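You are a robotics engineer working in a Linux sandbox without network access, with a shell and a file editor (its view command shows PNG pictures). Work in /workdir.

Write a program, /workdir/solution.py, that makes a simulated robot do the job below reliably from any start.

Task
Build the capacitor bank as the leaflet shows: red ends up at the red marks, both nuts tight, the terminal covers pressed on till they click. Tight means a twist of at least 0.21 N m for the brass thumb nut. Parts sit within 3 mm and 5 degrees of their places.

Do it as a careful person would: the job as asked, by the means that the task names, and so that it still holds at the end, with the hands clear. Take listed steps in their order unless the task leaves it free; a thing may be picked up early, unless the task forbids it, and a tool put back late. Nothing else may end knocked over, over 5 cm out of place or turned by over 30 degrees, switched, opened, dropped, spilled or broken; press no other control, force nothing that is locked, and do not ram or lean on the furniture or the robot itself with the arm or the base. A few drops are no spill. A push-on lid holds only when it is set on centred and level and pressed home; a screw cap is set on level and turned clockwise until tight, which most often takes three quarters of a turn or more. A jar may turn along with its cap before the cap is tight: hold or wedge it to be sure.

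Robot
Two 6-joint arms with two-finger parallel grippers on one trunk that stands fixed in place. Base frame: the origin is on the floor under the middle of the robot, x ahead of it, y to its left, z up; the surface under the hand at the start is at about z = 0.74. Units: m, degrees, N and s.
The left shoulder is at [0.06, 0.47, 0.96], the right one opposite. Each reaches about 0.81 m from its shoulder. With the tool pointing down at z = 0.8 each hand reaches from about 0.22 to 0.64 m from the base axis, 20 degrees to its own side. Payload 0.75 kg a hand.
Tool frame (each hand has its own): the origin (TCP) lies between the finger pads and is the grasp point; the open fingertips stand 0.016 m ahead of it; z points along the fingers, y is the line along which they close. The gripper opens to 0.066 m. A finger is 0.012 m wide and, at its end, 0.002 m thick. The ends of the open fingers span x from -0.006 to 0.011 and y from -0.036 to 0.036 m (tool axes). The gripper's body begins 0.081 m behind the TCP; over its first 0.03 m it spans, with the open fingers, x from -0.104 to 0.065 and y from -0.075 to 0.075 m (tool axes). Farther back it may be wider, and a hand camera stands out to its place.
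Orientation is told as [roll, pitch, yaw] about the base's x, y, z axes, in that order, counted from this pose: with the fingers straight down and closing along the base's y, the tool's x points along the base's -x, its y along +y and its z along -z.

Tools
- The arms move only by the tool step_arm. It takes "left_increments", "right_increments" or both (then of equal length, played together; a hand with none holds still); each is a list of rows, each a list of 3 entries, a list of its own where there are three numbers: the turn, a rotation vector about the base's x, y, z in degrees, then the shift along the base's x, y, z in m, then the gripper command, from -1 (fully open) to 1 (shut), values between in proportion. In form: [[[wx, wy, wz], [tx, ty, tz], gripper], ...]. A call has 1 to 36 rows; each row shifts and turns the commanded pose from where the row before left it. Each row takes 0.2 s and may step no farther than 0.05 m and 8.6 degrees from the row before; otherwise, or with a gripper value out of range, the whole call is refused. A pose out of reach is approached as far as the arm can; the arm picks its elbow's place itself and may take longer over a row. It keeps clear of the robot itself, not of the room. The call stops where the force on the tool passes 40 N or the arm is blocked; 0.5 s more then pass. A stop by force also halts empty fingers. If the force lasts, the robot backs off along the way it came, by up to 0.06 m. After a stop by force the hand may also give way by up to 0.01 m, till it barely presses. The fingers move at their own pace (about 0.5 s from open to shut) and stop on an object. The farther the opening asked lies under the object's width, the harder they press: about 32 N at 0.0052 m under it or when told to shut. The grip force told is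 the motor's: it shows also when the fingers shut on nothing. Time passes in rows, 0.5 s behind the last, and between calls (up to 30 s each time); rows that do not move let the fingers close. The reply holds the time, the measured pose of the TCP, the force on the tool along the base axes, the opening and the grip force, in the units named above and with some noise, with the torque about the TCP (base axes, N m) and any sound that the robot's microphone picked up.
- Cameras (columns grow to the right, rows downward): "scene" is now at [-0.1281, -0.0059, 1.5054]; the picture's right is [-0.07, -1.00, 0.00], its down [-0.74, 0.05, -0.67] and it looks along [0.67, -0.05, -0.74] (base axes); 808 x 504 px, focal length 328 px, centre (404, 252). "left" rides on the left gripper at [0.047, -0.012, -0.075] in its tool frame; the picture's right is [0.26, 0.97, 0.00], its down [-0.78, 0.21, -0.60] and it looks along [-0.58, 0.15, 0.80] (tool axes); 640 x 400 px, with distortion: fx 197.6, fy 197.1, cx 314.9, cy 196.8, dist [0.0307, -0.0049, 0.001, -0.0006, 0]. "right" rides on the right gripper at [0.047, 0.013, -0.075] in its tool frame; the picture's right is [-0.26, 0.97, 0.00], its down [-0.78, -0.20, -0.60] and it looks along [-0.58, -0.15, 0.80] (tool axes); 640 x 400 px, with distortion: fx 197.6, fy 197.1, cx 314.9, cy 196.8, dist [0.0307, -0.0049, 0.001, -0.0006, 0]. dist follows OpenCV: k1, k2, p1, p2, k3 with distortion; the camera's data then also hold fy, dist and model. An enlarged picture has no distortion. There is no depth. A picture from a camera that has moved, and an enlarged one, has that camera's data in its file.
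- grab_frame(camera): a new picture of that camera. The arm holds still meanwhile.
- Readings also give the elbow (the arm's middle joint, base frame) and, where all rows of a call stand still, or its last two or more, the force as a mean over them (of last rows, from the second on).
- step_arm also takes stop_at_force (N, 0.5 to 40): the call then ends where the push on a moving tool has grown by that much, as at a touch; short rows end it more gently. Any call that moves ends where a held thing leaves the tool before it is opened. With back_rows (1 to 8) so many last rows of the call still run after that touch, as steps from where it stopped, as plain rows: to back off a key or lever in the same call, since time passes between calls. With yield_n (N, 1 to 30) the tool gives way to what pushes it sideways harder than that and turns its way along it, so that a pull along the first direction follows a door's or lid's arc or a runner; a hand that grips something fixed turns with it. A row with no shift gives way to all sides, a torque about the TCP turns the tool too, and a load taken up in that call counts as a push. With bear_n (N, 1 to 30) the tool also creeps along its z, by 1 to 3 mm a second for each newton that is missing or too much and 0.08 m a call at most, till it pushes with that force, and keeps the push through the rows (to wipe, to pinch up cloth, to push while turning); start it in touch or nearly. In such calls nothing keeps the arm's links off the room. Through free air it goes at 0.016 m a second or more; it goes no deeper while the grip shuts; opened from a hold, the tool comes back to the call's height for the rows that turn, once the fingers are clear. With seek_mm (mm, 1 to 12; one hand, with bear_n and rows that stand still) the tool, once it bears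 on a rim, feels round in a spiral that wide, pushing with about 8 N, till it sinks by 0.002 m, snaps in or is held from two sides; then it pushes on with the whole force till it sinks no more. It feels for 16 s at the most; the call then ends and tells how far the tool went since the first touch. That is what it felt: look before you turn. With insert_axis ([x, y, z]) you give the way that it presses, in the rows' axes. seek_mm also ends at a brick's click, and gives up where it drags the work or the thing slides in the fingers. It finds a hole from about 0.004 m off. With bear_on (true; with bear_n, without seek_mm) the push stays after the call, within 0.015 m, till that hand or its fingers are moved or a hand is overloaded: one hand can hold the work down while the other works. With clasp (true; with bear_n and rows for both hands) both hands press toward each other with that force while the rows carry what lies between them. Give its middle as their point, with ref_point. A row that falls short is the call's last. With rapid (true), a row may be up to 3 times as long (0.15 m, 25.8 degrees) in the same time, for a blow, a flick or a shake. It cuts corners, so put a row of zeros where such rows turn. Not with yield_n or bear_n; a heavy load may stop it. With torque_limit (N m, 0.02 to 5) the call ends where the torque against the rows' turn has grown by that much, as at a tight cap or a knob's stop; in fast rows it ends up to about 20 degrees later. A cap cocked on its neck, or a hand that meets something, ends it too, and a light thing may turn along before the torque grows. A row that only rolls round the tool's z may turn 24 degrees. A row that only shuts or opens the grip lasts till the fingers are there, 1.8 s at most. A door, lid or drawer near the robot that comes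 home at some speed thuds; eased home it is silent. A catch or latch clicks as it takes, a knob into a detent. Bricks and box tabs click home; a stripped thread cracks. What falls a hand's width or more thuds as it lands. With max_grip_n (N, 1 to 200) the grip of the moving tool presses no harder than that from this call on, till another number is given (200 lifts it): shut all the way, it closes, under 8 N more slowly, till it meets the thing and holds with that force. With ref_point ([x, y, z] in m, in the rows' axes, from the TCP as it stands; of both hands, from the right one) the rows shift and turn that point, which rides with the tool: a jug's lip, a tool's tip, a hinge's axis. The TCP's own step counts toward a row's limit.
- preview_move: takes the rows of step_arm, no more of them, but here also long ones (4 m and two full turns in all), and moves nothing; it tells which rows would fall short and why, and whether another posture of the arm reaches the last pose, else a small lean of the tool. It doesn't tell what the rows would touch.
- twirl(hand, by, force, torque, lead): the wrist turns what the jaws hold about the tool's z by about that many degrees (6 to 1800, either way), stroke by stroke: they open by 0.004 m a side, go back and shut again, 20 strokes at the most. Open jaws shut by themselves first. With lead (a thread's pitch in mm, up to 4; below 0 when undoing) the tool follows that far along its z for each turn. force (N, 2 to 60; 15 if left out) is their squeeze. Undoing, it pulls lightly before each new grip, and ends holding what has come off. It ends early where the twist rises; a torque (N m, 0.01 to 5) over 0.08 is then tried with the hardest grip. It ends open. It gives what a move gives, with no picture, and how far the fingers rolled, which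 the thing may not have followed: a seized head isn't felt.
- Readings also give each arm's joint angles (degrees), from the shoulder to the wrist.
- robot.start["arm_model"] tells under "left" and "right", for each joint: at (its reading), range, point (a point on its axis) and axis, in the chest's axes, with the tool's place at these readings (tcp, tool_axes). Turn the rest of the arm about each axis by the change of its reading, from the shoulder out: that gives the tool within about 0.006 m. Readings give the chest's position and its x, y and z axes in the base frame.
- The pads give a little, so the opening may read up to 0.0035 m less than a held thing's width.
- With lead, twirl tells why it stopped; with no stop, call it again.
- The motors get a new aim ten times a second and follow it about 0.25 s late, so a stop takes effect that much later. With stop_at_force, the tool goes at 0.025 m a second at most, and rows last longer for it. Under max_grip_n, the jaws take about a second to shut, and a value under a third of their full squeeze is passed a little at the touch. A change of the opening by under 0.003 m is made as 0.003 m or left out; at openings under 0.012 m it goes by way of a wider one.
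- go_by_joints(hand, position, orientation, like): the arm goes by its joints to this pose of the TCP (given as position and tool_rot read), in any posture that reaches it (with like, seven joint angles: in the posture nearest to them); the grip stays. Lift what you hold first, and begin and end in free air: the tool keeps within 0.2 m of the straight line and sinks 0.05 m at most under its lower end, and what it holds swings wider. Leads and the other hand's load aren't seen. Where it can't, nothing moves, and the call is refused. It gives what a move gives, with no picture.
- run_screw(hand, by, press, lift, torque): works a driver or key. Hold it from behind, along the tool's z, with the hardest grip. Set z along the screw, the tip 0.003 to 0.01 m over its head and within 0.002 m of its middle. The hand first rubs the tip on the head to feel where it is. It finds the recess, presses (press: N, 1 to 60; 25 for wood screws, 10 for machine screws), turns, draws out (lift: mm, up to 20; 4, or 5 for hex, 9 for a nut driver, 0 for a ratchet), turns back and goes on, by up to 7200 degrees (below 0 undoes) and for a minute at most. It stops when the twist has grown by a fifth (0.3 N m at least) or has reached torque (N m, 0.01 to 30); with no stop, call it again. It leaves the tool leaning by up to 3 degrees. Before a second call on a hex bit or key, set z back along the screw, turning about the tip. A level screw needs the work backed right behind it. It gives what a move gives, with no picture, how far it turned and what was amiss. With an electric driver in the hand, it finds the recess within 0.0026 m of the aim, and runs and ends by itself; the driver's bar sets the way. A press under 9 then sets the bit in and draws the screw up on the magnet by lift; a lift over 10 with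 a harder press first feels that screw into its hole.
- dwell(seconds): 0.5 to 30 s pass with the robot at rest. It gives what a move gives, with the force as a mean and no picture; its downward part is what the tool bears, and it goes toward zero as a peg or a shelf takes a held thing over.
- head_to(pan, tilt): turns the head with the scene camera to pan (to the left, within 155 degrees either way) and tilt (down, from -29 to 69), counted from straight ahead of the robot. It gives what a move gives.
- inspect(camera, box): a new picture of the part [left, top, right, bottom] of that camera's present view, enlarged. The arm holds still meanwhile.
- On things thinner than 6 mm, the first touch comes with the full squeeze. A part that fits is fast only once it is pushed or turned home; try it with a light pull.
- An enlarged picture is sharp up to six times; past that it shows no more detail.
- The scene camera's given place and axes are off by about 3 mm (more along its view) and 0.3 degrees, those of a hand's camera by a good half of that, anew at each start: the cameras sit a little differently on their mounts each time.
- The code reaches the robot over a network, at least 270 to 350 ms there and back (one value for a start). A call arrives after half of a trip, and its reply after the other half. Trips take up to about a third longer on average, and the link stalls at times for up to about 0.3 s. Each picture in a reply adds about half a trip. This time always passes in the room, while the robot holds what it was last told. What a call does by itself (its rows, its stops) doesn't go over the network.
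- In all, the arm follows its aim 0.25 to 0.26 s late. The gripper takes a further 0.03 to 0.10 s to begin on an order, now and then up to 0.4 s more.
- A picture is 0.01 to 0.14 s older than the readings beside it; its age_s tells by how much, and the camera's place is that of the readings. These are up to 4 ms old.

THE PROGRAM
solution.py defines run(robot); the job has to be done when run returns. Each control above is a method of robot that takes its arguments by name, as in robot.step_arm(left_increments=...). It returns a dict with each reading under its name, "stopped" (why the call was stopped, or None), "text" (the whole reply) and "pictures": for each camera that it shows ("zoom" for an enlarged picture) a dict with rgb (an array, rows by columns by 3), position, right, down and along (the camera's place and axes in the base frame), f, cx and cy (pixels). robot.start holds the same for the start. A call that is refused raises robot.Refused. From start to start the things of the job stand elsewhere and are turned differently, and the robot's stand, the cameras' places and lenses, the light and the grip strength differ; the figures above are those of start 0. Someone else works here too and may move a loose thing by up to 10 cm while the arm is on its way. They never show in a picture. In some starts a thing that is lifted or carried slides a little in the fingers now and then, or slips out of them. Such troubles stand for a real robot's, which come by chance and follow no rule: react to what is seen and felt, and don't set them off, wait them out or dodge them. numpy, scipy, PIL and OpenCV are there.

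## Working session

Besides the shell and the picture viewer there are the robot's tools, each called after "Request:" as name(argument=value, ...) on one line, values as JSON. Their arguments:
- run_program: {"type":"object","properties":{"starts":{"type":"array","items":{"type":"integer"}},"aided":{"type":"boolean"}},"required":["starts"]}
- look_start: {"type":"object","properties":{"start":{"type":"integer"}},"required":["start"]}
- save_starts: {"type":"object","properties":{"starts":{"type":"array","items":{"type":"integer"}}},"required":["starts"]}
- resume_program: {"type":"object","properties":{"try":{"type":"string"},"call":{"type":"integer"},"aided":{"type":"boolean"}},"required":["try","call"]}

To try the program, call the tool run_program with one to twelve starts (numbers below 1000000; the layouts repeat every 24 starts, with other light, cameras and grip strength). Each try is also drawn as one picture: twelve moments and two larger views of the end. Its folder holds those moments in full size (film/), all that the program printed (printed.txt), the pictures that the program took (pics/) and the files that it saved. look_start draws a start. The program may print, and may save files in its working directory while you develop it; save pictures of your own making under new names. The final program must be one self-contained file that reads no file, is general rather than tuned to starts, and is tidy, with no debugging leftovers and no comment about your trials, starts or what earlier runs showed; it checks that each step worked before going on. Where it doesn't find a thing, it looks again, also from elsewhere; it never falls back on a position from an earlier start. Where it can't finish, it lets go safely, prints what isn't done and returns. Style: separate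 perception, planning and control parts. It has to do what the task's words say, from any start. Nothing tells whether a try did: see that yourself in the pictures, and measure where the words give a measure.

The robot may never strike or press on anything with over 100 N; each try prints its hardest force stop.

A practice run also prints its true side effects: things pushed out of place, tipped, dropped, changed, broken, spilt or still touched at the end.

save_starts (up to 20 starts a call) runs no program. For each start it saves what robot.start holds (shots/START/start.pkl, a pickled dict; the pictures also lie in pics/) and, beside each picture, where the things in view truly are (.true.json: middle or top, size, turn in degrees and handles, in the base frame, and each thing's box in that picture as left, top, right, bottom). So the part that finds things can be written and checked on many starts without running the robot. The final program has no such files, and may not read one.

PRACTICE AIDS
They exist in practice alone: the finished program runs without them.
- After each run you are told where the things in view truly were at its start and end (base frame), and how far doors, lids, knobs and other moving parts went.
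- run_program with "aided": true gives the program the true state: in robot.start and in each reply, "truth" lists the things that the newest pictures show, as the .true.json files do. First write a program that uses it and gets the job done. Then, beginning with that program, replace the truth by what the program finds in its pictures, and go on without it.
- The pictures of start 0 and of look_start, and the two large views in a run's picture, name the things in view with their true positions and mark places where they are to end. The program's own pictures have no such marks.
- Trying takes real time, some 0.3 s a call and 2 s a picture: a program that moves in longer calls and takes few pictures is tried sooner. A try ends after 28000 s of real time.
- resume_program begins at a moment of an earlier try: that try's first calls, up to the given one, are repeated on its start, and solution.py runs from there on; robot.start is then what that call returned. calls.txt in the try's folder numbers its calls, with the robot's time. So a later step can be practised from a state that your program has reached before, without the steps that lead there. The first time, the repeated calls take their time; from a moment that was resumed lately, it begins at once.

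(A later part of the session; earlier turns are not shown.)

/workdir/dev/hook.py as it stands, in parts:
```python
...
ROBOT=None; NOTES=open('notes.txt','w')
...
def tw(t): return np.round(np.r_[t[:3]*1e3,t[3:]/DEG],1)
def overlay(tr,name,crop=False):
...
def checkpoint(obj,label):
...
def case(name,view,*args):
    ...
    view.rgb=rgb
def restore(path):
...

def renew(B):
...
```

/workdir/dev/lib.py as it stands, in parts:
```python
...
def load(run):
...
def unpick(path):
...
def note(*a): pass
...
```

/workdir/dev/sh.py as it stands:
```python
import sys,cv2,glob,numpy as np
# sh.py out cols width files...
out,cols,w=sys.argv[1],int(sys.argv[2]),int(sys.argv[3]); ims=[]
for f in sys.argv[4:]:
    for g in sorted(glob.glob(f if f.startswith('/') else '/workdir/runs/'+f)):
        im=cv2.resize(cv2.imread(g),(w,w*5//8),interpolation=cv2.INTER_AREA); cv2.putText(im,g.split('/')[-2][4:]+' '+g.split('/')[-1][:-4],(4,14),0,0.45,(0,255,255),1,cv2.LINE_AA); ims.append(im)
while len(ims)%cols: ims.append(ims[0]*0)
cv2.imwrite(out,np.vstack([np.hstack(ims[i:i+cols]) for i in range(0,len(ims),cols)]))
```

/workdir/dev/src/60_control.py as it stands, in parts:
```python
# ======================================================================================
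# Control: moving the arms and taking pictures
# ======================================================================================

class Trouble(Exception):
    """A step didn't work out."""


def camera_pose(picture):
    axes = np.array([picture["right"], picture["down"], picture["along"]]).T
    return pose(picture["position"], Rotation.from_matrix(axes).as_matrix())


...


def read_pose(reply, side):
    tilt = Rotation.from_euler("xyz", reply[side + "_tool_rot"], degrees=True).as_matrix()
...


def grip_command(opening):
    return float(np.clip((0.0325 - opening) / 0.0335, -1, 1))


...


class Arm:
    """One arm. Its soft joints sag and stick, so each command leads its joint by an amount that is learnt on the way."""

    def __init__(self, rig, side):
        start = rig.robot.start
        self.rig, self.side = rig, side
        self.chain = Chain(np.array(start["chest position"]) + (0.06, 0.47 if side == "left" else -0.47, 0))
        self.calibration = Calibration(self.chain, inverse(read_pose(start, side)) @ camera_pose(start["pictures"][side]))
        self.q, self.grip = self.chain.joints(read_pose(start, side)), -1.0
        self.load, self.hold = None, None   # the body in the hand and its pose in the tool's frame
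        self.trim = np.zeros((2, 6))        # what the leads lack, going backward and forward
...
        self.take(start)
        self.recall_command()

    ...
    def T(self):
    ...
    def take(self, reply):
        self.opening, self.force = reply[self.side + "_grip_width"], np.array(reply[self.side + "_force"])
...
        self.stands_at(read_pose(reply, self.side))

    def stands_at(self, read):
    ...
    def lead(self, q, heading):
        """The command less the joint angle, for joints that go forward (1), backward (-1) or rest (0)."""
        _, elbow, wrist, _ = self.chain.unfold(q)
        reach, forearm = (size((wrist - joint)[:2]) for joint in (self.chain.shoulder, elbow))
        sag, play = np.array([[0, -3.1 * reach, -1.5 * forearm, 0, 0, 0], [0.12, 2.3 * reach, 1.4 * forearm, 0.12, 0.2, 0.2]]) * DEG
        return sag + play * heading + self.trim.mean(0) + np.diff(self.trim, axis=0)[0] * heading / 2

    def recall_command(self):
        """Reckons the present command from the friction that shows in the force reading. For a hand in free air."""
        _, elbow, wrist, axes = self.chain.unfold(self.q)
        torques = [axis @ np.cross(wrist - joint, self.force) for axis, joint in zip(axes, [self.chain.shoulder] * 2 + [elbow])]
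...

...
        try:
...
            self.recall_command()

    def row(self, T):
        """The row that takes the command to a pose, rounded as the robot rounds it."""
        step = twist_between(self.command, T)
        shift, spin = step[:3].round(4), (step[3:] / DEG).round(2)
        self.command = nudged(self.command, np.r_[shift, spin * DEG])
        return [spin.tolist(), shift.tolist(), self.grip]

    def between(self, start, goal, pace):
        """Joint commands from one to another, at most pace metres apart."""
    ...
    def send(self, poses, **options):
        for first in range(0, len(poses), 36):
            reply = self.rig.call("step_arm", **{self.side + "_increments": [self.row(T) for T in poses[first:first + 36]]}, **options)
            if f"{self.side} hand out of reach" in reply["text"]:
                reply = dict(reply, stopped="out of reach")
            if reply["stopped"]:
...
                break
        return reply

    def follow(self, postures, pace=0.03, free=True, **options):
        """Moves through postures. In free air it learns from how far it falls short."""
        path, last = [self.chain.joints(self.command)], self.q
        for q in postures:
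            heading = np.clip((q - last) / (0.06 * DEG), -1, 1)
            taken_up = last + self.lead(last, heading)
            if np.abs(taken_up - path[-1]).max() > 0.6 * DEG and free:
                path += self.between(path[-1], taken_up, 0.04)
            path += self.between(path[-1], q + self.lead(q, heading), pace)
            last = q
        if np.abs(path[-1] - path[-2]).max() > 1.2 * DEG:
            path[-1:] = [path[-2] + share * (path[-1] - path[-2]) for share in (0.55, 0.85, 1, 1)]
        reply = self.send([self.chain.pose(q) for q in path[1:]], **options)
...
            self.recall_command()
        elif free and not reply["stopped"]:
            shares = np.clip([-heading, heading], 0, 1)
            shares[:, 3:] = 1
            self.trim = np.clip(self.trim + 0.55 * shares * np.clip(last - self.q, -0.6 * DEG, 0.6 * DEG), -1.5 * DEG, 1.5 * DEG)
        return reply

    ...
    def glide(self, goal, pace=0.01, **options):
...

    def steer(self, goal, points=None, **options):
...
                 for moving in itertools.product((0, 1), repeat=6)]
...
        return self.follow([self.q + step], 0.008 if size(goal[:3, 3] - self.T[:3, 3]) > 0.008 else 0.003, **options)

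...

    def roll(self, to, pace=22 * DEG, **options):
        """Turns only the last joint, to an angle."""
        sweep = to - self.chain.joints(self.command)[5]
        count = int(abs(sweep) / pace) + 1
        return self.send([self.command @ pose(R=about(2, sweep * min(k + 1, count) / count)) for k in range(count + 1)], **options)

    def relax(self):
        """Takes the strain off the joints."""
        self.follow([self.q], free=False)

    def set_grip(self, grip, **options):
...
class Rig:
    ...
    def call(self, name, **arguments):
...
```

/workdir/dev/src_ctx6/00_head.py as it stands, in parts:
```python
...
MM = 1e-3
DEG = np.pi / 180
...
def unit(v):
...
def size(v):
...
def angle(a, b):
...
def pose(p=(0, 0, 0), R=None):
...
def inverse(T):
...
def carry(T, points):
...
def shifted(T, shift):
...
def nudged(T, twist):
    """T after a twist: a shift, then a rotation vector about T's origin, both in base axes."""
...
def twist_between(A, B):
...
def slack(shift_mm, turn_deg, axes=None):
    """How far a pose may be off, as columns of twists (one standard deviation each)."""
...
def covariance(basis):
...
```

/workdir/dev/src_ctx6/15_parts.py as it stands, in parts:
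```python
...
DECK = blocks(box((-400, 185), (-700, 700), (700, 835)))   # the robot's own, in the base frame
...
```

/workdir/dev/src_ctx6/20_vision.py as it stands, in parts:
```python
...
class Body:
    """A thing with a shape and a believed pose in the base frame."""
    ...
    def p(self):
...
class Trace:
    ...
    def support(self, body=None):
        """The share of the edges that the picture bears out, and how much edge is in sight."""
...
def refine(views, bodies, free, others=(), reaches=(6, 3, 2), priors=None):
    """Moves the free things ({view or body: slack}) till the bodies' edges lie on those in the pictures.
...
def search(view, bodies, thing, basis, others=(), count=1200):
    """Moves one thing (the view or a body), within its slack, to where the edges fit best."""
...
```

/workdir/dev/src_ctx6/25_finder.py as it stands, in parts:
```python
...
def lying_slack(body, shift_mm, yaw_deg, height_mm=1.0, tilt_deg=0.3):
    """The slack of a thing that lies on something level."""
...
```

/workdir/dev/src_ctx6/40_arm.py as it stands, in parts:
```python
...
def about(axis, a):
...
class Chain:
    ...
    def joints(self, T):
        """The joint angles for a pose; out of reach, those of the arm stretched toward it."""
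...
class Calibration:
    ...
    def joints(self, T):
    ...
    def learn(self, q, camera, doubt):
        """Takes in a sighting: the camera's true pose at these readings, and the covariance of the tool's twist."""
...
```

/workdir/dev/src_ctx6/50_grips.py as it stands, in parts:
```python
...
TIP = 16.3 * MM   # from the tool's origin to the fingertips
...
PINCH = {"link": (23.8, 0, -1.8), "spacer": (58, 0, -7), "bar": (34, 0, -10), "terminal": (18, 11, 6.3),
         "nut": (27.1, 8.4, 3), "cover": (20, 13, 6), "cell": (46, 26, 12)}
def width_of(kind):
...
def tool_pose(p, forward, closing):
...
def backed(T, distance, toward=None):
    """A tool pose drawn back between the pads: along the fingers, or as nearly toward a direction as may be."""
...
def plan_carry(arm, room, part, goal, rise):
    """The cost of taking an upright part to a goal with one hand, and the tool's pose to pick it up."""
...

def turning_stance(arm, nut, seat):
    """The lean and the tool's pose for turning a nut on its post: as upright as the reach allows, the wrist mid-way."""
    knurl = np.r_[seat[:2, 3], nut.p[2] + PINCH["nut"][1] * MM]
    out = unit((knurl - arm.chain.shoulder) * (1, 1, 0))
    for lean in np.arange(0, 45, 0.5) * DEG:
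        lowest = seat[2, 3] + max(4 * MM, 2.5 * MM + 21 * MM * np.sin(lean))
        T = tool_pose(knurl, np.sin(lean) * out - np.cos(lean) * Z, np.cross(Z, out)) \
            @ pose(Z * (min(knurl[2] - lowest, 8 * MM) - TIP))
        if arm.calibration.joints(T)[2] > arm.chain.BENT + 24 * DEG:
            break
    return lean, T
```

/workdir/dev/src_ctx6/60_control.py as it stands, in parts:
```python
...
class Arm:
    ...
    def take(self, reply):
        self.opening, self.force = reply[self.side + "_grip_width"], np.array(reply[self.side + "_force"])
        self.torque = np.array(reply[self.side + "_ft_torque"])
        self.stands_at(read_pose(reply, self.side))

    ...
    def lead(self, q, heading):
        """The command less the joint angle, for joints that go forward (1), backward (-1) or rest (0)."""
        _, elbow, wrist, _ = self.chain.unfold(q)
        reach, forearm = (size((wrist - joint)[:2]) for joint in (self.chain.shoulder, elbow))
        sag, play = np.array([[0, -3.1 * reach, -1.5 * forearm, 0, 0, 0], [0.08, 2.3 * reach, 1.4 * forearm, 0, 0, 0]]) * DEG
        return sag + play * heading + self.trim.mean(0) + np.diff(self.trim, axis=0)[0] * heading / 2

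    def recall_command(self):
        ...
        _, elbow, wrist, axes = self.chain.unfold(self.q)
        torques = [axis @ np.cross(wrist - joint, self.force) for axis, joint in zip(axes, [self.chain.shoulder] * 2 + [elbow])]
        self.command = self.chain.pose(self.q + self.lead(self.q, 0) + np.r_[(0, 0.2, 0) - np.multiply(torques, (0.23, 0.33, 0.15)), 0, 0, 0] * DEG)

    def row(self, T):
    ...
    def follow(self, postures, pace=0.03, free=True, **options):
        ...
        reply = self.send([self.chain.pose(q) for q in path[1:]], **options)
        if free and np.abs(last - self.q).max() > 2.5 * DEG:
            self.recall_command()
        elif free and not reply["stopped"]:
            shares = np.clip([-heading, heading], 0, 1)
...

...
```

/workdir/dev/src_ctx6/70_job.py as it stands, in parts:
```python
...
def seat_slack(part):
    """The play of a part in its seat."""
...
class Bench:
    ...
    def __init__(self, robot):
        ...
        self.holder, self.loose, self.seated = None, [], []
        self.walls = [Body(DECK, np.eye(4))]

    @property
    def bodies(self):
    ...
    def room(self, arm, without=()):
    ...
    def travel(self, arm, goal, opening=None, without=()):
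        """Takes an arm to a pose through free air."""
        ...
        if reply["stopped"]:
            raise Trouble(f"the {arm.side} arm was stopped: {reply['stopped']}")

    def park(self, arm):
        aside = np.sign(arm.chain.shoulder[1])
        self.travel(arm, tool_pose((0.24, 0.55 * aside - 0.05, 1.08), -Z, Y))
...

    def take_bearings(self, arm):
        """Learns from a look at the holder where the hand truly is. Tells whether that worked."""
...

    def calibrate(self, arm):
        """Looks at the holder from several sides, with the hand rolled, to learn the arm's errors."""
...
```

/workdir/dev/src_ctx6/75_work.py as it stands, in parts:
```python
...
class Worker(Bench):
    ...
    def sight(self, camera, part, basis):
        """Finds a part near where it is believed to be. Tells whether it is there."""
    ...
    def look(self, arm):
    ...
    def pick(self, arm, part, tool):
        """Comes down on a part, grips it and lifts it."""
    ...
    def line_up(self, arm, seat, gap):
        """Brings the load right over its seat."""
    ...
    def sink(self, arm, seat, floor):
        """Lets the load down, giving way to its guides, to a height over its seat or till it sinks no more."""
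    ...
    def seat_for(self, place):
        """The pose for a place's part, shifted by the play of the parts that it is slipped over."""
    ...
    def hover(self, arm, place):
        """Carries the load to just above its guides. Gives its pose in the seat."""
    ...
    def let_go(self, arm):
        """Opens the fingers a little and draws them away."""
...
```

```bash
cd /workdir/dev; cp -r src src_ctx6; python3 - <<'P'
import re
f='src/60_control.py'; s=open(f).read()
s=s.replace('''def read_pose(reply, side):
    tilt = Rotation.from_euler("xyz", reply[side + "_tool_rot"], degrees=True).as_matrix()
    return pose(reply[side + "_position"], tilt @ np.diag([-1.0, 1, -1]))
''','''FINGERS_DOWN = np.diag([-1.0, 1, -1])   # the tool's axes from which the robot counts roll, pitch and yaw


def read_pose(reply, side):
    tilt = Rotation.from_euler("xyz", reply[side + "_tool_rot"], degrees=True).as_matrix()
    return pose(reply[side + "_position"], tilt @ FINGERS_DOWN)
''')
s=s.replace('''        self.trim = np.zeros((2, 6))        # what the leads lack, going backward and forward
''','''        self.trim = np.zeros((2, 6))        # what the leads lack, going backward and forward
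        self.adrift = True                  # whether the command is only reckoned
''')
s=s.replace('''        self.torque = np.array(reply[self.side + "_ft_torque"])
''','''        self.torque, self.angles = np.array(reply[self.side + "_ft_torque"]), reply[self.side + "_joint angles"]
''')
s=s.replace('''[0.08, 2.3 * reach, 1.4 * forearm, 0, 0, 0]]) * DEG''','''[0.12, 2.3 * reach, 1.4 * forearm, 0.12, 0.2, 0.2]]) * DEG''')
s=s.replace('''    def row(self, T):''','''    def anchor(self):
        """Makes the reckoned command the true one. For a hand in free air."""
        tilt = Rotation.from_matrix(self.command[:3, :3] @ FINGERS_DOWN).as_euler("xyz", degrees=True)
        try:
            self.rig.call("go_by_joints", hand=self.side, position=self.command[:3, 3].tolist(),
                          orientation=tilt.tolist(), like=list(self.angles))
            self.adrift = False
        except self.rig.robot.Refused:
            note("anchor refused")  #DEV
            self.recall_command()

    def row(self, T):''')
s=s.replace('''            if reply["stopped"]:
                self.command = self.chain.pose(self.q)
                break''','''            if reply["stopped"]:
                self.command, self.adrift = self.chain.pose(self.q), True
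                break''')
s=s.replace('''        if free and np.abs(last - self.q).max() > 2.5 * DEG:
            self.recall_command()
''','''        if free and np.abs(last - self.q).max() > 2.5 * DEG and not reply["stopped"]:
            self.recall_command()
''')
s=s.replace('''        self.command = self.chain.pose(self.q + self.lead(self.q, 0) + np.r_[(0, 0.2, 0) - np.multiply(torques, (0.23, 0.33, 0.15)), 0, 0, 0] * DEG)
''','''        friction = np.r_[(0, 0.2 * DEG, 0) - GIVE[:3] * torques, 0, 0, 0]
        self.command, self.adrift = self.chain.pose(self.q + self.lead(self.q, 0) + friction), True
''')
s=s.replace('''class Arm:
''','''GIVE = np.array([0.23, 0.33, 0.15, 1.0, 1.0, 0]) * DEG   # how far each joint gives way to 1 N m
JOLT = np.array([0.06, 0.1, 0.12, 0.05, 0.06, 0.1]) * DEG   # by how much each joint misses a small step


class Arm:
''')
a=s.index('    def steer('); b=s.index('    def roll(')
s=s[:a]+'''    def steer(self, goal, points=None, **options):
        """A short, exact move that places some points. A joint rests where its jolt would do more harm than good."""
        whole, rates = self.calibration.joints(goal) - self.q, self.chain.rates(self.q)
        ways = (carry(self.T, [Z * TIP]) if points is None else points) - self.T[:3, 3]
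        effect = np.vstack([(rates[:3] + np.cross(rates[3:].T, way).T) * [[1], [1], [0.35]] for way in ways] + [rates[3:] * 0.03])
        harm = (np.linalg.norm(effect, axis=0) * JOLT) ** 2
        steps = [np.linalg.lstsq(effect * moving, effect @ whole, rcond=None)[0] * moving
                 for moving in itertools.product((0, 1), repeat=6)]
        step = min(steps, key=lambda step: size(effect @ (step - whole)) ** 2 + harm @ (step != 0))
        return self.follow([self.q + step], 0.008 if size(goal[:3, 3] - self.T[:3, 3]) > 0.008 else 0.003, **options)

    def press(self, point, newtons):
        """Bears straight down at a point, from where the tool rests."""
        torques = -self.chain.rates(self.q).T @ np.r_[Z, np.cross(point - self.T[:3, 3], Z)] * newtons
        goal = self.q + self.lead(self.q, np.sign(torques)) + GIVE * torques
        path = self.between(self.chain.joints(self.command), goal, 0.002)
        return self.send([self.chain.pose(q) for q in path + [goal]])

'''+s[b:]
open(f,'w').write(s)
P
grep -n "GIVE" src/60_control.py; python3 - <<'P'
exec(open('/workdir/dev/lib.py').read())
import collections
c=collections.Counter()
for run in ['014_start1','017_start1','018_start1','019_start1','020_start1','021_start1','022_start1']:
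    for n,k,r in load(run):
        for key in r:
            if not key.startswith(('left_','right_')) and 'times' not in key: c[key]+=1
print(c)
P
```

```text
26:GIVE = np.array([0.23, 0.33, 0.15, 1.0, 1.0, 0]) * DEG   # how far each joint gives way to 1 N m
77:        friction = np.r_[(0, 0.2 * DEG, 0) - GIVE[:3] * torques, 0, 0, 0]
159:        goal = self.q + self.lead(self.q, np.sign(torques)) + GIVE * torques
Counter({'stopped': 1234, 'text': 1234, 'pictures': 1234, 't': 862, 'chest position': 862, 'chest axes': 862, 'head pan, tilt': 862, "right joints allow a turn about the tool's z of": 666, 'real': 340, "left joints allow a turn about the tool's z of": 185, 'taken': 154, 'arm_model': 7, 'fingers rolled': 3, 'strokes': 3, 'stops so far': 2, 'left hand out of reach, approached as far as the arm can': 1, 'stopped in row 14 (left hand)': 1})
```

```bash
cd /workdir/dev; python3 - <<'P'
f='src/50_grips.py'; s=open(f).read()
a=s.index('def turning_stance')
s=s[:a]+'''def turning_stance(arm, seat):
    """How a hand turns the nut of a seat, as upright as its reach allows: its lean, how far it may roll either way,
    and the tool's pose with the wrist mid-way."""
    knurl, skew = PINCH["nut"][1] * MM, 12 * DEG
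    out = unit((seat[:3, 3] - arm.chain.shoulder) * (1, 1, 0))
    for lean in np.arange(0, 45, 0.5) * DEG:
        tips = max(5.5, 3 + 19 * np.sin(min(lean, skew)) + 4 * np.sin(lean)) * MM
        T = tool_pose(seat[:3, 3] + Z * knurl, np.sin(lean) * out - np.cos(lean) * Z, np.cross(Z, out)) \\
            @ pose(Z * (knurl - tips - TIP))
        if arm.calibration.joints(T)[2] > arm.chain.BENT + 36 * DEG:
            break
    return lean, 155 * DEG if lean <= skew else np.arcsin(np.sin(skew) / np.sin(lean)), T
'''
open(f,'w').write(s)
f='src/60_control.py'; s=open(f).read()
a=s.index('    def roll('); b=s.index('    def relax(')
s=s[:a]+'''    def roll(self, to, pace=22 * DEG, **options):
        """Turns only the last joint, to an angle."""
        start, now = self.command, self.chain.joints(self.command)[5]
        count = int(abs(to - now) / pace) + 1
        reply = self.send([start @ pose(R=about(2, (to - now) * min(k + 1, count) / count)) for k in range(count + 2)], **options)
        if reply["stopped"] and "measured one" not in reply["stopped"]:
            self.command = start @ pose(R=about(2, self.q[5] - now))
        return reply

'''+s[b:]
open(f,'w').write(s)
open('src/77_fasten.py','w').write('''# ======================================================================================
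# Control: screwing down the nuts and pressing on the covers
# ======================================================================================

PITCH = 1.25 * MM
TIGHT = 0.33   # N m at the wrist's motor: the twist that the leaflet asks for, and the wrist's own friction
ASTRIDE = width_of("nut") + 11 * MM


class Fitter(Worker):
    """The robot's skills with parts that have to be made fast."""

    def nut_height(self, arm, place):
        """Measures how far a nut stands above the bar."""
        nut = place.part
        self.take_bearings(arm)
        if not self.sight(arm.side, nut, slack(np.array([0.4, 0.4, 1.5]), np.array([0.4, 0.4, 0]))):
            raise Trouble(f"{place.name} doesn't show on its post")
        seat = self.seat_for(place)
        nut.T = nut.seat = shifted(seat, Z * (nut.p[2] - seat[2, 3]))
        note("HEIGHT", place.name, round((nut.p[2] - seat[2, 3]) * 1e3, 2))  #DEV
        return nut.p[2] - seat[2, 3]

    def straddle(self, arm, place, tolerance):
        """Centres the open fingers on a nut, whatever the wrist's roll."""
        for attempt in range(4):
            stance = turning_stance(arm, self.seat_for(place))[2]
            goal = stance @ pose(R=about(2, arm.q[5] - arm.calibration.joints(stance)[5]))
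            miss = twist_between(goal @ pose(Z * TIP), arm.T @ pose(Z * TIP))
            note("  straddle", tw(miss))  #DEV
            if size(miss[:2]) < tolerance and -2.5 * MM < miss[2] < 2 * MM and size(miss[3:]) < 3 * DEG:
                break
            arm.steer(goal)
            arm.relax()

    def reach_nut(self, place):
        """Brings the hand that reaches a nut best to it, with the fingers open."""
        seat = self.seat_for(place)
        arm = min(self.rig.arms.values(), key=lambda arm: turning_stance(arm, seat)[0])
        note("reach", arm.side, turning_stance(arm, seat)[0] / DEG)  #DEV
        self.travel(arm, backed(turning_stance(arm, seat)[2], 0.045), ASTRIDE)
        for gap in (0.022, 0.008):
            self.nut_height(arm, place)
            arm.steer(backed(turning_stance(arm, self.seat_for(place))[2], gap))
        self.straddle(arm, place, 1.2 * MM)
        return arm

    def stroke(self, arm, place, sweep, **options):
        """Winds the open fingers back, grips a nut lightly and turns it clockwise. Tells whether it got stiff."""
        arm.roll(-sweep / 2)
        self.straddle(arm, place, 3 * MM)
        arm.set_grip(grip_command(width_of("nut") - 0.003))
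        if abs(arm.opening - width_of("nut")) > 2.5 * MM:
            raise Trouble(f"the fingers missed {place.name}")
        reply = arm.roll(sweep / 2, **options)
        note("rolled", arm.opening * 1e3, arm.q / DEG, arm.force, arm.torque)  #DEV
        arm.set_grip(grip_command(ASTRIDE))
        self.unsettle()
        return bool(reply["stopped"])

    def run_down(self, arm, place):
        """Spins a nut down till it is just clear of the bar."""
        nut, widest = place.part, 2 * turning_stance(arm, self.seat_for(place))[1]
        height = self.nut_height(arm, place)
        allowed = 2 * np.pi * (height / PITCH + 4)
        while allowed > 0:
            sweep = min((height - 0.6 * MM) / PITCH * 2 * np.pi, widest)
            if sweep < 50 * DEG:
                return
            self.stroke(arm, place, sweep, torque_limit=0.25)
            nut.T = nut.seat = shifted(nut.T, -Z * PITCH * sweep / (2 * np.pi))
            height, allowed = self.nut_height(arm, place), allowed - sweep
        raise Trouble(f"{place.name} doesn't run down")

    def snug(self, arm, place):
        """Turns a nut on till it bears on the bar."""
        sweep = min(2 * turning_stance(arm, self.seat_for(place))[1], 240 * DEG)
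        for _ in range(int(900 * DEG / sweep)):
            stiff = self.stroke(arm, place, sweep, pace=8 * DEG, torque_limit=0.14)
            if self.nut_height(arm, place) < 0.9 * MM and stiff:
                return
        raise Trouble(f"{place.name} doesn't come to bear")

    def tighten(self, arm, place):
        """Twists a snug nut with the hardest grip, a little at a time, till the wrist feels it tight."""
        for _ in range(4):
            arm.roll(-25 * DEG)
            self.straddle(arm, place, 2 * MM)
            arm.set_grip(1.0)
            for to in np.arange(-15, 36, 7) * DEG:
                arm.roll(to, pace=4 * DEG)
                twist = -arm.torque @ arm.T[:3, 2]
                note("twist", place.name, round(to / DEG), round(arm.q[5] / DEG, 1), round(twist, 2), arm.force)  #DEV
                if twist > TIGHT + 0.04:
                    break
            arm.roll(arm.q[5] - 1 * DEG)
            arm.set_grip(grip_command(ASTRIDE))
            self.unsettle()
            if self.nut_height(arm, place) < 0.9 * MM and twist > TIGHT:
                return
        raise Trouble(f"{place.name} doesn't get tight")

    def fasten(self, places):
        """Runs both nuts down, then tightens them in turn, while the other hand holds the holder by the other nut."""
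        hands = {}
        for place in places:
            hands[place] = self.reach_nut(place)
            self.run_down(hands[place], place)
            checkpoint(self, place.name + " down")  #DEV
        for work, (place, other) in zip((self.snug, self.snug, self.tighten, self.tighten, self.tighten), itertools.cycle((places, places[::-1]))):
            hands[other].roll(0)
            hands[other].set_grip(1.0)
            work(hands[place], place)
            hands[other].set_grip(grip_command(ASTRIDE))
        for arm in hands.values():
            arm.glide(backed(arm.T, 0.04))
''')
f='src/70_job.py'; s=open(f).read()
s=s.replace('''        self.walls = [Body(DECK, np.eye(4))]
''','''        self.walls = [Body(DECK, np.eye(4))]
        self.play = 0.0   # by how many millimetres the holder may have slid since it was last seen
''')
s=s.replace('''            raise Trouble(f"the {arm.side} arm was stopped: {reply['stopped']}")
''','''            raise Trouble(f"the {arm.side} arm was stopped: {reply['stopped']}")
        if arm.adrift:
            arm.anchor()
''')
a=s.index('    def take_bearings'); b=s.index('    def calibrate')
s=s[:a]+'''    def unsettle(self, play=1.5):
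        """Notes that a touch may have shifted the holder."""
        self.play = max(self.play, play)

    def move_holder(self, T):
        """Notes a new pose of the holder and so of all that it holds."""
        motion = T @ inverse(self.holder.T)
        self.holder.T = T
        for part in self.seated:
            part.T, part.seat = motion @ part.T, motion @ part.seat
        return motion

    def take_bearings(self, arm):
        """Learns from a look at the holder where the hand and the holder truly are. Tells whether that worked."""
        view, landmarks = self.rig.view(arm.side), [self.holder] + self.seated
        others = self.loose + [a.load for a in self.rig.arms.values() if a.load]
        sliding = lying_slack(self.holder, self.play + 0.05, self.play / 3 + 0.02, 0, 0)
        lever = np.eye(6)
        lever[:3, 3:] = np.cross(np.eye(3), view.T[:3, 3] - self.holder.p).T
        doubt = covariance(arm.calibration.slack(arm.q)) + covariance(lever @ sliding)
        before, basis = view.T, np.linalg.cholesky(doubt)
        case("bearings", view, landmarks, basis, others)  #DEV
        search(view, landmarks, view, basis, others)
        free = {view: 3 * basis, **{part: seat_slack(part) for part in self.seated}}
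        (trace,), spreads = refine([view], landmarks, free, others, priors={part: part.seat for part in self.seated})
        share, in_sight = trace.support()
        note("bearings", arm.side, f"{share:.2f} {in_sight:.0f}", tw(twist_between(before, view.T)), "sd", tw(np.sqrt(np.diag(spreads[view]))))  #DEV
        overlay(trace, "bearings")  #DEV
        if share < 0.6 or in_sight < 25:
            return False
        noise = 2 * spreads[view] + covariance(slack(0.1, 0.03))
        slid = -covariance(sliding) @ lever.T @ np.linalg.solve(doubt + noise, twist_between(before, view.T))
        if self.play: note("  slid", tw(slid), "holder", self.holder.p * 1e3)  #DEV
        motion, self.play = self.move_holder(nudged(self.holder.T, slid)), 0.0
        arm.calibration.learn(arm.q, motion @ view.camera, noise)
        arm.stands_at(arm.chain.pose(arm.q))
        return True

'''+s[b:]
open(f,'w').write(s)
P
cat > exp17.py <<'P'
def upgrade(B):
    B.__class__=Fitter; renew(B); B.play=1.5
    for a in B.rig.arms.values(): a.adrift=True; a.angles=ROBOT.start[a.side+'_joint angles'] if a.side+'_joint angles' in ROBOT.start else None; a.trim[:,3:]*=0
def job(robot):
    B=restore('/workdir/runs/022_start1/state_963.pkl'); rig=B.rig; upgrade(B)
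    arm=rig.right; arm.glide(backed(arm.T,0.04))
    B.fasten(B.places[15:17])
    checkpoint(B,'tight')
    B.park(rig.left)
    place=B.places[18]; goal=B.holder.T@place.T
    (cost,tool),part=min(((plan_carry(arm,B.room(arm,[p]),p,goal,place.depth+0.02),p) for p in B.loose if p.kind==place.kind),key=lambda o:o[0][0])
    B.pick(arm,part,tool); seat=B.hover(arm,place)
    checkpoint(B,'cover hover')
    B.line_up(arm,seat,place.depth+0.002); B.sink(arm,seat,-0.002); B.look(arm); note('held at',tw(twist_between(seat,arm.load.T)))
    for N in (5,10,15,20,26):
        r=arm.press(arm.load.p,N); note('press',N,arm.force,tw(twist_between(seat,arm.load.T)))
    arm.relax(); B.unsettle(); B.look(arm); note('held at',tw(twist_between(seat,arm.load.T)))
    B.let_go(arm); B.take_bearings(arm); B.sight(arm.side,part,slack(1.5,1.5)); note('at',tw(twist_between(seat,part.T)))
P
./build.sh exp17.py
```

```text
(no output)
```

Request:
resume_program(try="022_start1", call=963)

```text
start 1: the program ran to its end; ended at 1840 s after 117 calls; force stops 1, the hardest at 40 N; side effects: none; picture: runs/027_start1/film.png
truly, at the start (base frame, m): capacitor cell middle [0.312, 0.274, 0.763], turned 149.0 degrees; capacitor cell middle [0.471, 0.228, 0.792], turned 74.0 degrees; capacitor cell middle [0.384, 0.044, 0.763], turned 109.0 degrees; capacitor cell middle [0.395, 0.152, 0.792], turned 102.0 degrees; capacitor cell middle [0.678, 0.145, 0.763], turned -29.0 degrees; capacitor cell middle [0.547, 0.228, 0.792], turned 130.0 degrees; link bar middle [0.329, -0.117, 0.756], turned 5.0 degrees; link bar middle [0.333, -0.168, 0.756], turned 2.0 degrees; link bar middle [0.337, -0.22, 0.756], turned 4.0 degrees; link bar middle [0.341, -0.272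, 0.756], turned 6.0 degrees; link bar middle [0.344, -0.324, 0.756], turned 3.0 degrees; cell spacer middle [0.565, -0.13, 0.759], turned -93.0 degrees; clamp bar middle [0.642, -0.134, 0.761], turned -93.0 degrees; red terminal middle [0.665, -0.42, 0.756], turned -38.0 degrees; white terminal middle [0.575, -0.433, 0.756], turned 63.0 degrees; red terminal cover middle [0.505, -0.394, 0.751], turned 80.0 degrees
truly, at the end (base frame, m): capacitor cell middle [0.47, -0.053, 0.799], turned 149.0 degrees; capacitor cell middle [0.471, 0.001, 0.799], turned -125.0 degrees; capacitor cell middle [0.468, -0.156, 0.799], turned 149.0 degrees; capacitor cell middle [0.469, -0.104, 0.799], turned 27.0 degrees; capacitor cell middle [0.468, -0.26, 0.799], turned 148.0 degrees; capacitor cell middle [0.469, -0.208, 0.799], turned -173.0 degrees; link bar middle [0.47, -0.026, 0.756], turned 89.0 degrees; link bar middle [0.468, -0.234, 0.756], turned 89.0 degrees; cell spacer middle [0.469, -0.13, 0.821], turned -91.0 degrees; clamp bar middle [0.469, -0.13, 0.849], turned -91.0 degrees; red terminal middle [0.47, 0.0, 0.855], turned -6.0 degrees; white terminal middle [0.468, -0.26, 0.855], turned 87.0 degrees; red terminal cover middle [0.505, -0.394, 0.751], turned 80.0 degrees; brass thumb nut middle [0.467, -0.314, 0.86], turned -119.0 degrees; black terminal cover middle [0.439, -0.492, 0.751], turned -120.0 degrees; brass thumb nut middle [0.471, 0.054, 0.86], turned -163.0 degrees
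```

```bash
cd /workdir/dev; ./nt 027_start1 . | grep -v "sight\|bearings" | cut -c1-200 | tail -100; grep "  !" ../runs/027_start1/notes.txt | cut -c1-400
```

```text
[964] reach right 0.0
[965] travel right 1 [0.1 -0.6 0.5 -0.1 0 0] q [21.36 19.87 90.08 -1.8 71.65 0.13]
[967] slid [0.1 -0.5 0 0 0 -0.1] holder [475.32 -130.05 754.01]
[968] HEIGHT nut 1 0.83
[971] HEIGHT nut 1 0.76
[972] straddle [0.9 0.9 8.1 0.2 1.1 -0.5]
[974] straddle [-0.3 -0.4 0.2 0.2 0.7 -0.5]
[976] HEIGHT nut 1 0.58
[976] ===== nut 1 down t=1639 real=13
[976] reach left 6.0
[977] travel left 1 [0 -1.7 3.2 -0.3 -0.6 0.1] q [-44.15 45.73 44.45 -3.25 84.33 -1.43]
[980] HEIGHT nut 2 8.61
[983] HEIGHT nut 2 7.98
[984] straddle [-0.6 1.9 6.3 0.7 0.4 0]
[986] straddle [2.4 1 0 0.7 0.4 0.1]
[988] straddle [4.1 -0.2 4.1 -0.1 0.4 0.4]
[990] straddle [3.8 -0.1 3 -1.3 0.5 0.9]
[994] HEIGHT nut 2 8.44
[995] straddle [3.9 -0.8 3.7 -0.5 -0.2 0.3]
[997] straddle [3.1 -0.3 6 -0.6 0.5 0.5]
[999] straddle [0.7 -0.2 1.7 0 0.5 0.2]
[1001] rolled 26.700000000000003 [-43.61 49.34 46.29 -4.05 79.77 154.66] [-3.5 3.4 -1.8] [0.04 0.21 0.04]
[1003] slid [-0.1 0.7 0 0 0 0] holder [475.41 -130.59 754.01]
[1004] HEIGHT nut 2 8.52
[1005] straddle [3.2 -1.2 3.5 -0.5 -0.2 0.2]
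[1007] straddle [1.9 0.7 1.4 0.2 0.5 0.3]
[1009] rolled 26.700000000000003 [-43.52 49.79 45.78 -4.3 80.15 154.55] [9 -10.1 -0.8] [0.04 0.27 0.05]
[1011] slid [0 0 0 0 0 0] holder [475.26 -129.91 754.01]
[1012] HEIGHT nut 2 7.79
[1013] straddle [1.2 1.8 1.2 0.3 0.7 0.3]
[1015] rolled 26.700000000000003 [-43.59 49.81 45.69 -4.26 80.59 154.74] [-24.3 22.4 -4.4] [-0.31 -0.25 0.13]
[1017] slid [-0.1 0.3 0 0 0 0] holder [475.24 -129.92 754.01]
[1018] HEIGHT nut 2 7.18
[1019] straddle [1.8 0.6 1.4 0.3 0.5 0.2]
[1021] rolled 26.700000000000003 [-43.57 49.76 45.72 -4.25 80.38 154.58] [15.4 -15.6 5.2] [0.26 0.39 0.06]
[1023] slid [0.2 -0.1 0 0 0 0] holder [475.16 -129.63 754.01]
[1024] HEIGHT nut 2 6.43
[1025] straddle [1.9 1.9 2.4 0.4 0.5 0.3]
[1027] straddle [2.1 0.1 2.8 -0.3 0.8 0.5]
[1029] straddle [0.7 -0.7 2.9 -0.4 1.4 0.6]
[1031] straddle [1.6 -0.8 0.7 -1.3 0.8 0.8]
[1033] rolled 26.700000000000003 [-43.14 48.98 47.53 -5.46 78.56 154.75] [6.6 -6.5 1.3] [0.34 0.42 0.04]
[1035] slid [-0.1 0.1 0 0 0 0] holder [475.36 -129.75 754.01]
[1036] HEIGHT nut 2 5.28
[1037] straddle [2.3 -0.4 2.2 -1.4 0.6 0.8]
[1039] straddle [1.6 -0.3 3.8 -0.2 0 0.2]
[1041] straddle [3.1 -0.7 4.3 -0.2 0.1 0.3]
[1043] straddle [0.7 -0.7 2.1 -0.3 1 0.4]
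[1047] rolled 26.700000000000003 [-43.33 49.94 45.32 -4.96 80.9 154.46] [-12.2 10.9 -0.6] [0.05 0.02 0.05]
[1049] slid [0.2 0.1 0 0 0 0] holder [475.28 -129.68 754.01]
[1050] HEIGHT nut 2 4.25
[1051] straddle [1.3 -0.2 2.9 -0.4 1.1 0.5]
[1053] straddle [0.3 1 -0.9 0.1 1.6 0.6]
[1055] rolled 26.700000000000003 [-43.27 50.27 45.45 -5.15 80.59 154.57] [8.6 -9.3 1.5] [0.22 0.39 0.05]
[1057] slid [0.1 -0.1 0 0 0 0] holder [475.48 -129.57 754.01]
[1058] HEIGHT nut 2 3.23
[1059] straddle [1.2 1.6 -1.1 0 1.4 0.6]
[1061] rolled 26.700000000000003 [-43.25 50.3 45.19 -5.15 80.83 154.67] [-3.5 2.1 -0.1] [-0.25 -0.32 0.14]
[1063] slid [-0.1 0.1 0 0 0 0] holder [475.61 -129.69 754.01]
[1064] HEIGHT nut 2 1.99
[1065] straddle [1 0.9 0.6 -0.1 1.5 0.7]
[1067] ! step_arm stopped in row 11 (left hand): the held thing left the tool; the commanded pose is now the measured one ['stopped in row 11 (left hand): the held thing 
[1067] rolled 25.2 [-42.57 50.12 45.59 -4.52 81.1 70.63] [-4.3 3.5 -2.2] [-0.28 -0.3 0.02]
[1069] slid [0.2 -0.6 0 0 0 0] holder [475.47 -129.58 754.01]
[1070] HEIGHT nut 2 0.93
[1071] ! step_arm stopped in row 5 (left hand): the force on the tool passed its limit at 40 N (the readings are from after the stop); the commanded pose is now the measu
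[1071] straddle [3.3 13.7 0.6 2.7 2 1]
[1073] straddle [4.7 -1.4 16.5 -1 -1.3 0.1]
[1075] straddle [4.9 -2.6 16.8 -1.4 -1.1 0.3]
[1077] straddle [3.4 -0.7 9.1 -0.8 -0.1 0.4]
[1080] Traceback (most recent call last):
 File "solution.py", line 2002, in run
 try: job(robot)
 ~~~^^^^^^^
 File "solution.py", line 2011, in job
 B.fasten(B.places[15:17])
 ~~~~~~~~^^^^^^^^^^^^^^^^^
 File "solution.py", line 1929, in fasten
 self.run_down(hands[place], place)
 ~~~~~~~~~~~~~^^^^^^^^^^^^^^^^^^^^^
 File "solution.py", line 1891, in run_down
 self.stroke(arm, place, sweep, torque_limit=0.25)
 ~~~~~~~~~~~^^^^^^^^^^^^^^^^^^^^^^^^^^^^^^^^^^^^^^
 File "solution.py", line 1875, in stroke
 raise Trouble(f"the fingers missed {place.name}")
<run_path>.Trouble: the fingers missed nut 2

[1067]   ! step_arm stopped in row 11 (left hand): the held thing left the tool; the commanded pose is now the measured one ['stopped in row 11 (left hand): the held thing left the tool; the commanded pose is now the measured one']
[1071]   ! step_arm stopped in row 5 (left hand): the force on the tool passed its limit at 40 N (the readings are from after the stop); the commanded pose is now the measured one ['stopped in row 5 (left hand): the force on the tool passed its limit at 40 N (the readings are from after the stop); the commanded pose is now the measured one']
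```

```bash
cd /workdir/dev; cat > an17.py <<'P'
exec(open('/workdir/dev/lib.py').read())
np.set_printoptions(precision=2,suppress=True,linewidth=200)
B=unpick('027_start1/state_976.pkl'); arm=B.rig.left; L=load('027_start1')
seat=B.holder.T@B.places[16].T
C=None
for i,(n,k,r) in enumerate(L):
    c=963+i
    if n=='go_by_joints' and k['hand']=='left':
        C=pose(k['position'],Rotation.from_euler('xyz',k['orientation'],degrees=True).as_matrix()@FINGERS_DOWN)
    if n=='step_arm' and 'left_increments' in k and C is not None:
        for w,t,g in k['left_increments']: C=nudged(C,np.r_[t,np.array(w)*DEG])
        q=arm.chain.joints(read_pose(r,'left'))
        if r['stopped']: C=arm.chain.pose(q)
        tip=carry(arm.calibration.pose(q),Z*TIP)-seat[:3,3]
        if c<1012 or c>1052: print(c,len(k['left_increments']),'g',round(g,2),'tip',(tip*1e3).round(1),'q',q/DEG,'e',(arm.chain.joints(C)-q)/DEG,'real',round(r['real']))
print(arm.trim/DEG, arm.lead(q,0)/DEG, arm.lead(q,1)/DEG, arm.lead(q,-1)/DEG)
P
python3 an17.py | sed 's/  */ /g; s/\[ /[/g'; python3 sh.py /tmp/a.jpg 3 530 '027_start1/o0983*' '027_start1/o1058*' '027_start1/o1063*' '027_start1/o1064*' '027_start1/o1069*' '027_start1/o1070*'
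```

```text
Traceback (most recent call last):
  File "/workdir/dev/an17.py", line 3, in <module>
    B=unpick('027_start1/state_976.pkl'); arm=B.rig.left; L=load('027_start1')
                                              ^^^^^
AttributeError: 'tuple' object has no attribute 'rig'
```

View /tmp/a.jpg

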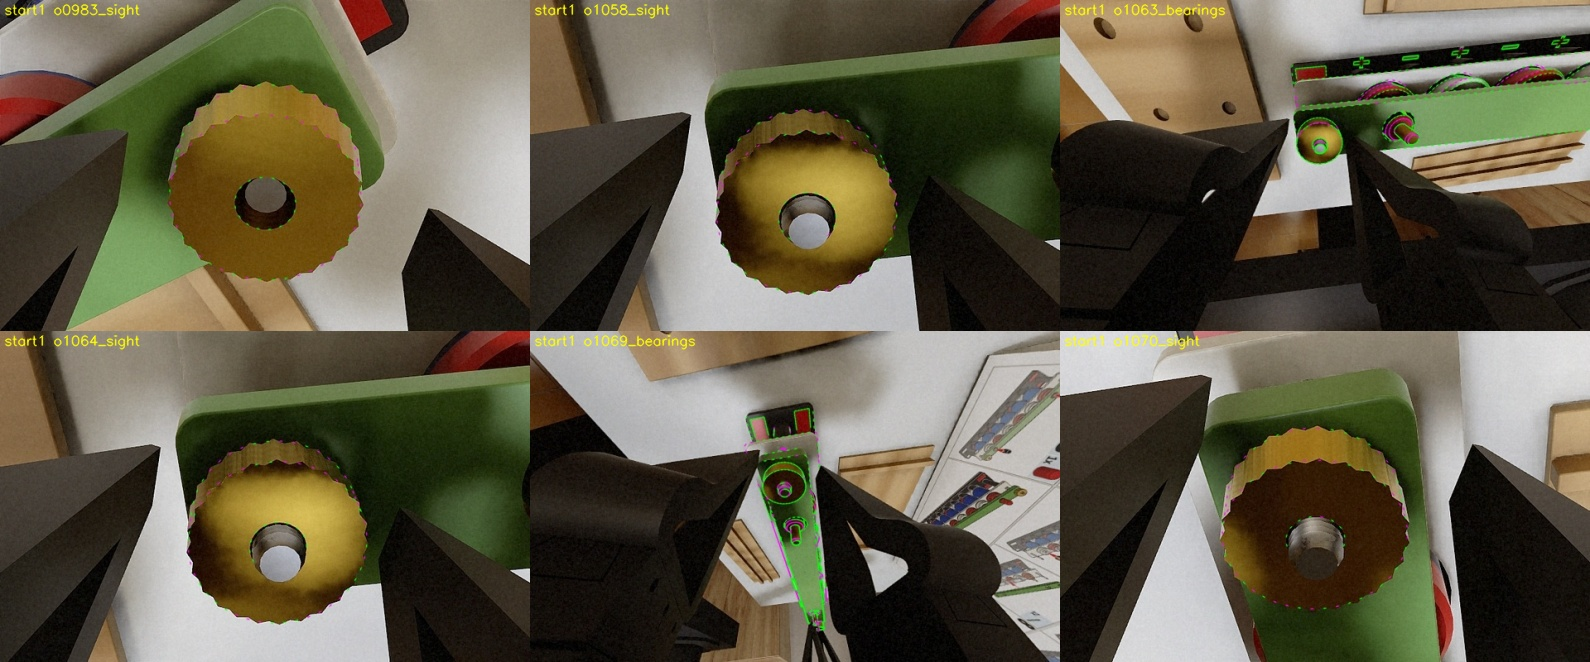

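```bash
cd /workdir/dev; sed -i "s/state_976.pkl')/state_976.pkl')[1]/" an17.py; python3 an17.py | sed 's/  */ /g; s/\[ /[/g'
```

```text
981 4 g -0.17 tip [-0.3 1.7 29.7] q [-43.95 46.91 46.78 -3.24 81.07 -0.54] e [0.04 0.03 -0.87 0.35 0.34 0.27] real 1
984 2 g -0.17 tip [0.1 1.3 11.5] q [-43.87 48.93 46.39 -3.48 80.54 -0.39] e [0.18 -0.47 -0.74 -0.05 -0.21 0.37] real 1
985 3 g -0.17 tip [1.3 1. 5.2] q [-43.81 49.84 45.85 -3.49 80.47 -0.33] e [0.22 -0.62 -0.4 -0.28 -0.78 0.09] real 1
986 1 g -0.17 tip [3.2 0.4 5.2] q [-43.71 49.95 45.68 -3.49 80.14 -0.21] e [0.18 -1.81 -0.72 -0.05 0.13 -0.01] real 1
987 1 g -0.17 tip [2.7 -0.4 5.6] q [-43.66 49.91 45.69 -3.9 80.08 -0.09] e [0.22 -1.62 -0.96 -0.39 0.32 0.33] real 1
988 1 g -0.17 tip [4.9 -0.8 9.3] q [-43.46 49.89 45.04 -4.11 80.35 0.13] e [0.07 -1.67 -0.28 0.03 -0.29 -0.1 ] real 1
989 6 g -0.17 tip [4.2 -1.3 7. ] q [-43.27 48.91 47.4 -4.9 78.12 0.94] e [0.08 -2.97 0.02 -0.22 -0.03 0.11] real 1
990 4 g -0.17 tip [4.6 -0.7 8.1] q [-43.15 48.82 47.37 -5.01 78.26 1.07] e [0.16 -1.61 -0.75 -0.02 -0.03 -0.12] real 1
991 3 g -0.17 tip [2.5 -0.4 6.9] q [-43.67 49.16 46.9 -3.89 79.08 0.96] e [-0.17 -0.57 -0.33 0.16 0.08 0.11] real 1
992 1 g -0.17 tip [2.4 -0.1 5.8] q [-43.7 49.24 46.96 -3.79 79.04 0.92] e [0.25 -1.81 -0.82 -0.15 0.01 0.11] real 1
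995 10 g -0.17 tip [4.7 -1.6 8.8] q [-43.61 49.25 46.39 -3.88 78.98 -154.58] e [0.16 -1.82 -0.26 -0.06 0.08 -0.42] real 2
996 3 g -0.17 tip [3.1 -0.8 7.4] q [-43.53 49.37 46.4 -4.25 79.36 -154.14] e [0.14 -0.34 -0.75 -0.34 0.49 0.2 ] real 1
997 4 g -0.17 tip [3.9 -1.1 11.2] q [-43.43 49.34 45.75 -4.43 79.91 -154.05] e [0.11 -1.63 -0.12 0.04 -0.41 -0.07] real 1
998 3 g -0.17 tip [1.4 -1.1 6. ] q [-43.75 49.4 46.6 -4.04 79.38 -153.98] e [-0.22 -1.74 0.04 0.34 -0.22 -0.04] real 1
999 1 g -0.17 tip [1.5 -1. 6.8] q [-43.74 49.36 46.51 -4.03 79.5 -154.08] e [0.17 -1.63 -0.61 0.06 -0.05 0.1 ] real 1
1000 3 g 0.25 tip [2.4 -1.3 8.9] q [-43.68 49.43 45.99 -4.07 79.86 -154.04] e [0.11 -1.69 -0.09 0.1 -0.42 0.06] real 6
1001 17 g 0.25 tip [2.3 -0.1 8.1] q [-43.61 49.34 46.29 -4.05 79.77 154.66] e [0.04 -1.61 -0.39 0.07 -0.33 0.33] real 25
1002 3 g -0.17 tip [4. -0.5 8.3] q [-43.62 49.41 46.16 -3.78 79.53 154.64] e [0.05 -1.67 -0.26 -0.19 -0.08 0.36] real 4
1005 17 g -0.17 tip [3.9 -1. 8.6] q [-43.61 49.36 46.21 -3.91 79.39 -154.89] e [0.05 -1.62 -0.32 -0.06 0.06 -0.12] real 3
1006 3 g -0.17 tip [0.5 1.4 4.7] q [-43.61 49.74 46.13 -4.11 80.41 -154.36] e [0.17 -0.48 -0.64 -0.2 -0.07 -0.07] real 1
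1007 4 g -0.17 tip [2.7 0.8 6.5] q [-43.57 49.93 45.45 -3.91 80.58 -154.58] e [0.14 -1.88 -0.02 -0.22 -0.28 0.06] real 1
1008 3 g 0.25 tip [2. 0.2 6.6] q [-43.61 49.85 45.58 -4.05 80.49 -154.5 ] e [0.18 -1.79 -0.15 -0.08 -0.19 -0.02] real 7
1009 17 g 0.25 tip [2.3 -0.2 6.3] q [-43.52 49.79 45.78 -4.3 80.15 154.55] e [0.09 -1.73 -0.35 0.17 0.15 0.44] real 20
1010 3 g -0.17 tip [1.9 1.1 6.8] q [-43.52 49.79 45.64 -4.15 80.63 155. ] e [0.08 -1.74 -0.22 0.02 -0.33 -0.01] real 4
1053 4 g -0.17 tip [1.2 1.4 3.2] q [-43.25 50.32 45.32 -4.97 80.94 -154.38] e [0.13 -1.66 -0.18 -0.03 -0.24 -0. ] real 1
1054 3 g 0.25 tip [1.2 1.2 3.2] q [-43.23 50.42 45.14 -5.06 81.06 -154.35] e [0.11 -1.75 -0. 0.06 -0.37 -0.03] real 7
1055 17 g 0.25 tip [1.2 0.2 3.1] q [-43.27 50.27 45.45 -5.15 80.59 154.57] e [0.15 -1.61 -0.3 0.14 0.1 0.43] real 27
1056 3 g -0.17 tip [1.5 0.7 3.2] q [-43.29 50.24 45.48 -4.95 80.62 154.93] e [0.17 -1.58 -0.34 -0.06 0.07 0.07] real 5
1059 17 g -0.17 tip [2.4 1.8 3.2] q [-43.17 50.28 45.39 -4.89 80.72 -154.9 ] e [0.05 -1.62 -0.25 -0.11 -0.03 -0.1 ] real 5
1060 3 g 0.25 tip [1.5 0.7 3.3] q [-43.26 50.23 45.47 -5.02 80.63 -154.96] e [0.14 -1.57 -0.33 0.02 0.06 -0.04] real 8
1061 17 g 0.25 tip [1.4 0.2 4.2] q [-43.25 50.3 45.19 -5.15 80.83 154.67] e [0.13 -1.63 -0.06 0.15 -0.13 0.34] real 29
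1062 3 g -0.17 tip [1.7 1. 4.2] q [-43.26 50.16 45.44 -4.93 80.71 154.64] e [0.14 -1.49 -0.31 -0.08 -0.01 0.36] real 5
1065 17 g -0.17 tip [2.1 1.2 4.7] q [-43.18 50.25 45.17 -5.04 80.95 -154.6 ] e [0.06 -1.58 -0.04 0.04 -0.24 -0.41] real 3
1066 3 g 0.25 tip [1.4 0.6 4.9] q [-43.28 50.18 45.27 -5.01 80.89 -155. ] e [0.16 -1.51 -0.14 0.01 -0.19 -0.01] real 7
1067 17 g 0.25 tip [6.2 8.5 3.7] q [-42.57 50.12 45.59 -4.52 81.1 70.63] e [0. -0. 0. 0. -0. 0.] real 29
1068 3 g -0.17 tip [5.8 8.8 4.2] q [-42.55 50.15 45.43 -4.58 81.39 70.35] e [-0.02 -0.03 0.16 0.05 -0.29 0.28] real 4
1071 8 g -0.17 tip [4.7 13.5 4.8] q [-42.78 50.58 44.41 -3.27 83.44 20.61] e [0. 0. -0. 0. 0. -0.] real 4
1072 6 g -0.17 tip [5.1 -1.5 20.4] q [-43.65 47.58 47.42 -3.69 78.46 21.06] e [-0.33 -1.64 0.53 -0.09 -0.31 -0.48] real 5
1073 1 g -0.17 tip [6. -1.6 20.7] q [-43.62 47.76 47.02 -3.59 78.65 21.05] e [0.1 -1.65 -0.09 -0.01 -0.18 -0.27] real 1
1074 4 g -0.17 tip [4.6 -1.9 18.7] q [-43.6 47.88 47.17 -4. 78.66 21.66] e [0.09 1.11 -0.62 -0.24 0.62 -0.5 ] real 1
1075 4 g -0.17 tip [6.2 -2.8 21. ] q [-43.52 47.92 46.67 -4.07 78.71 21.83] e [0.05 -1.33 -0.04 0.04 0.21 -0.68] real 1
1076 4 g -0.17 tip [3.2 -1.5 13.4] q [-43.5 48.77 46.42 -4.45 79.47 22.33] e [0.1 0.73 -0.24 -0.16 0.38 -0.48] real 1
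1077 4 g -0.17 tip [4.8 -0.9 13.3] q [-43.41 48.78 46.43 -4.28 79.27 22.09] e [0.03 -1.14 -0.53 -0.21 0.42 -0.36] real 1
1078 3 g -0.17 tip [3.4 -1.1 13. ] q [-43.33 48.8 46.45 -4.8 79.46 22.67] e [0.04 1.19 -0.52 -0.12 0.59 -0.5 ] real 1
1079 4 g -0.17 tip [3.7 -0.1 12.2] q [-43.31 48.83 46.51 -4.61 79.49 22.46] e [0.1 -1.01 -0.57 -0.21 0.27 -0.44] real 1
1080 3 g 0.25 tip [3.3 -1.5 12.8] q [-43.31 48.66 46.76 -4.96 79.13 22.54] e [0.1 -0.84 -0.82 0.14 0.64 -0.53] real 5
[[0.03 0.21 -0.38 -0. 0. -0. ]
 [0.4 -0.22 -0.28 -0. 0. -0. ]] [0.21 -1.75 -0.78 0. 0. 0. ] [0.52 -0.67 -0.31 0.12 0.2 0.2 ] [-0.09 -2.83 -1.25 -0.12 -0.2 -0.2 ]
```

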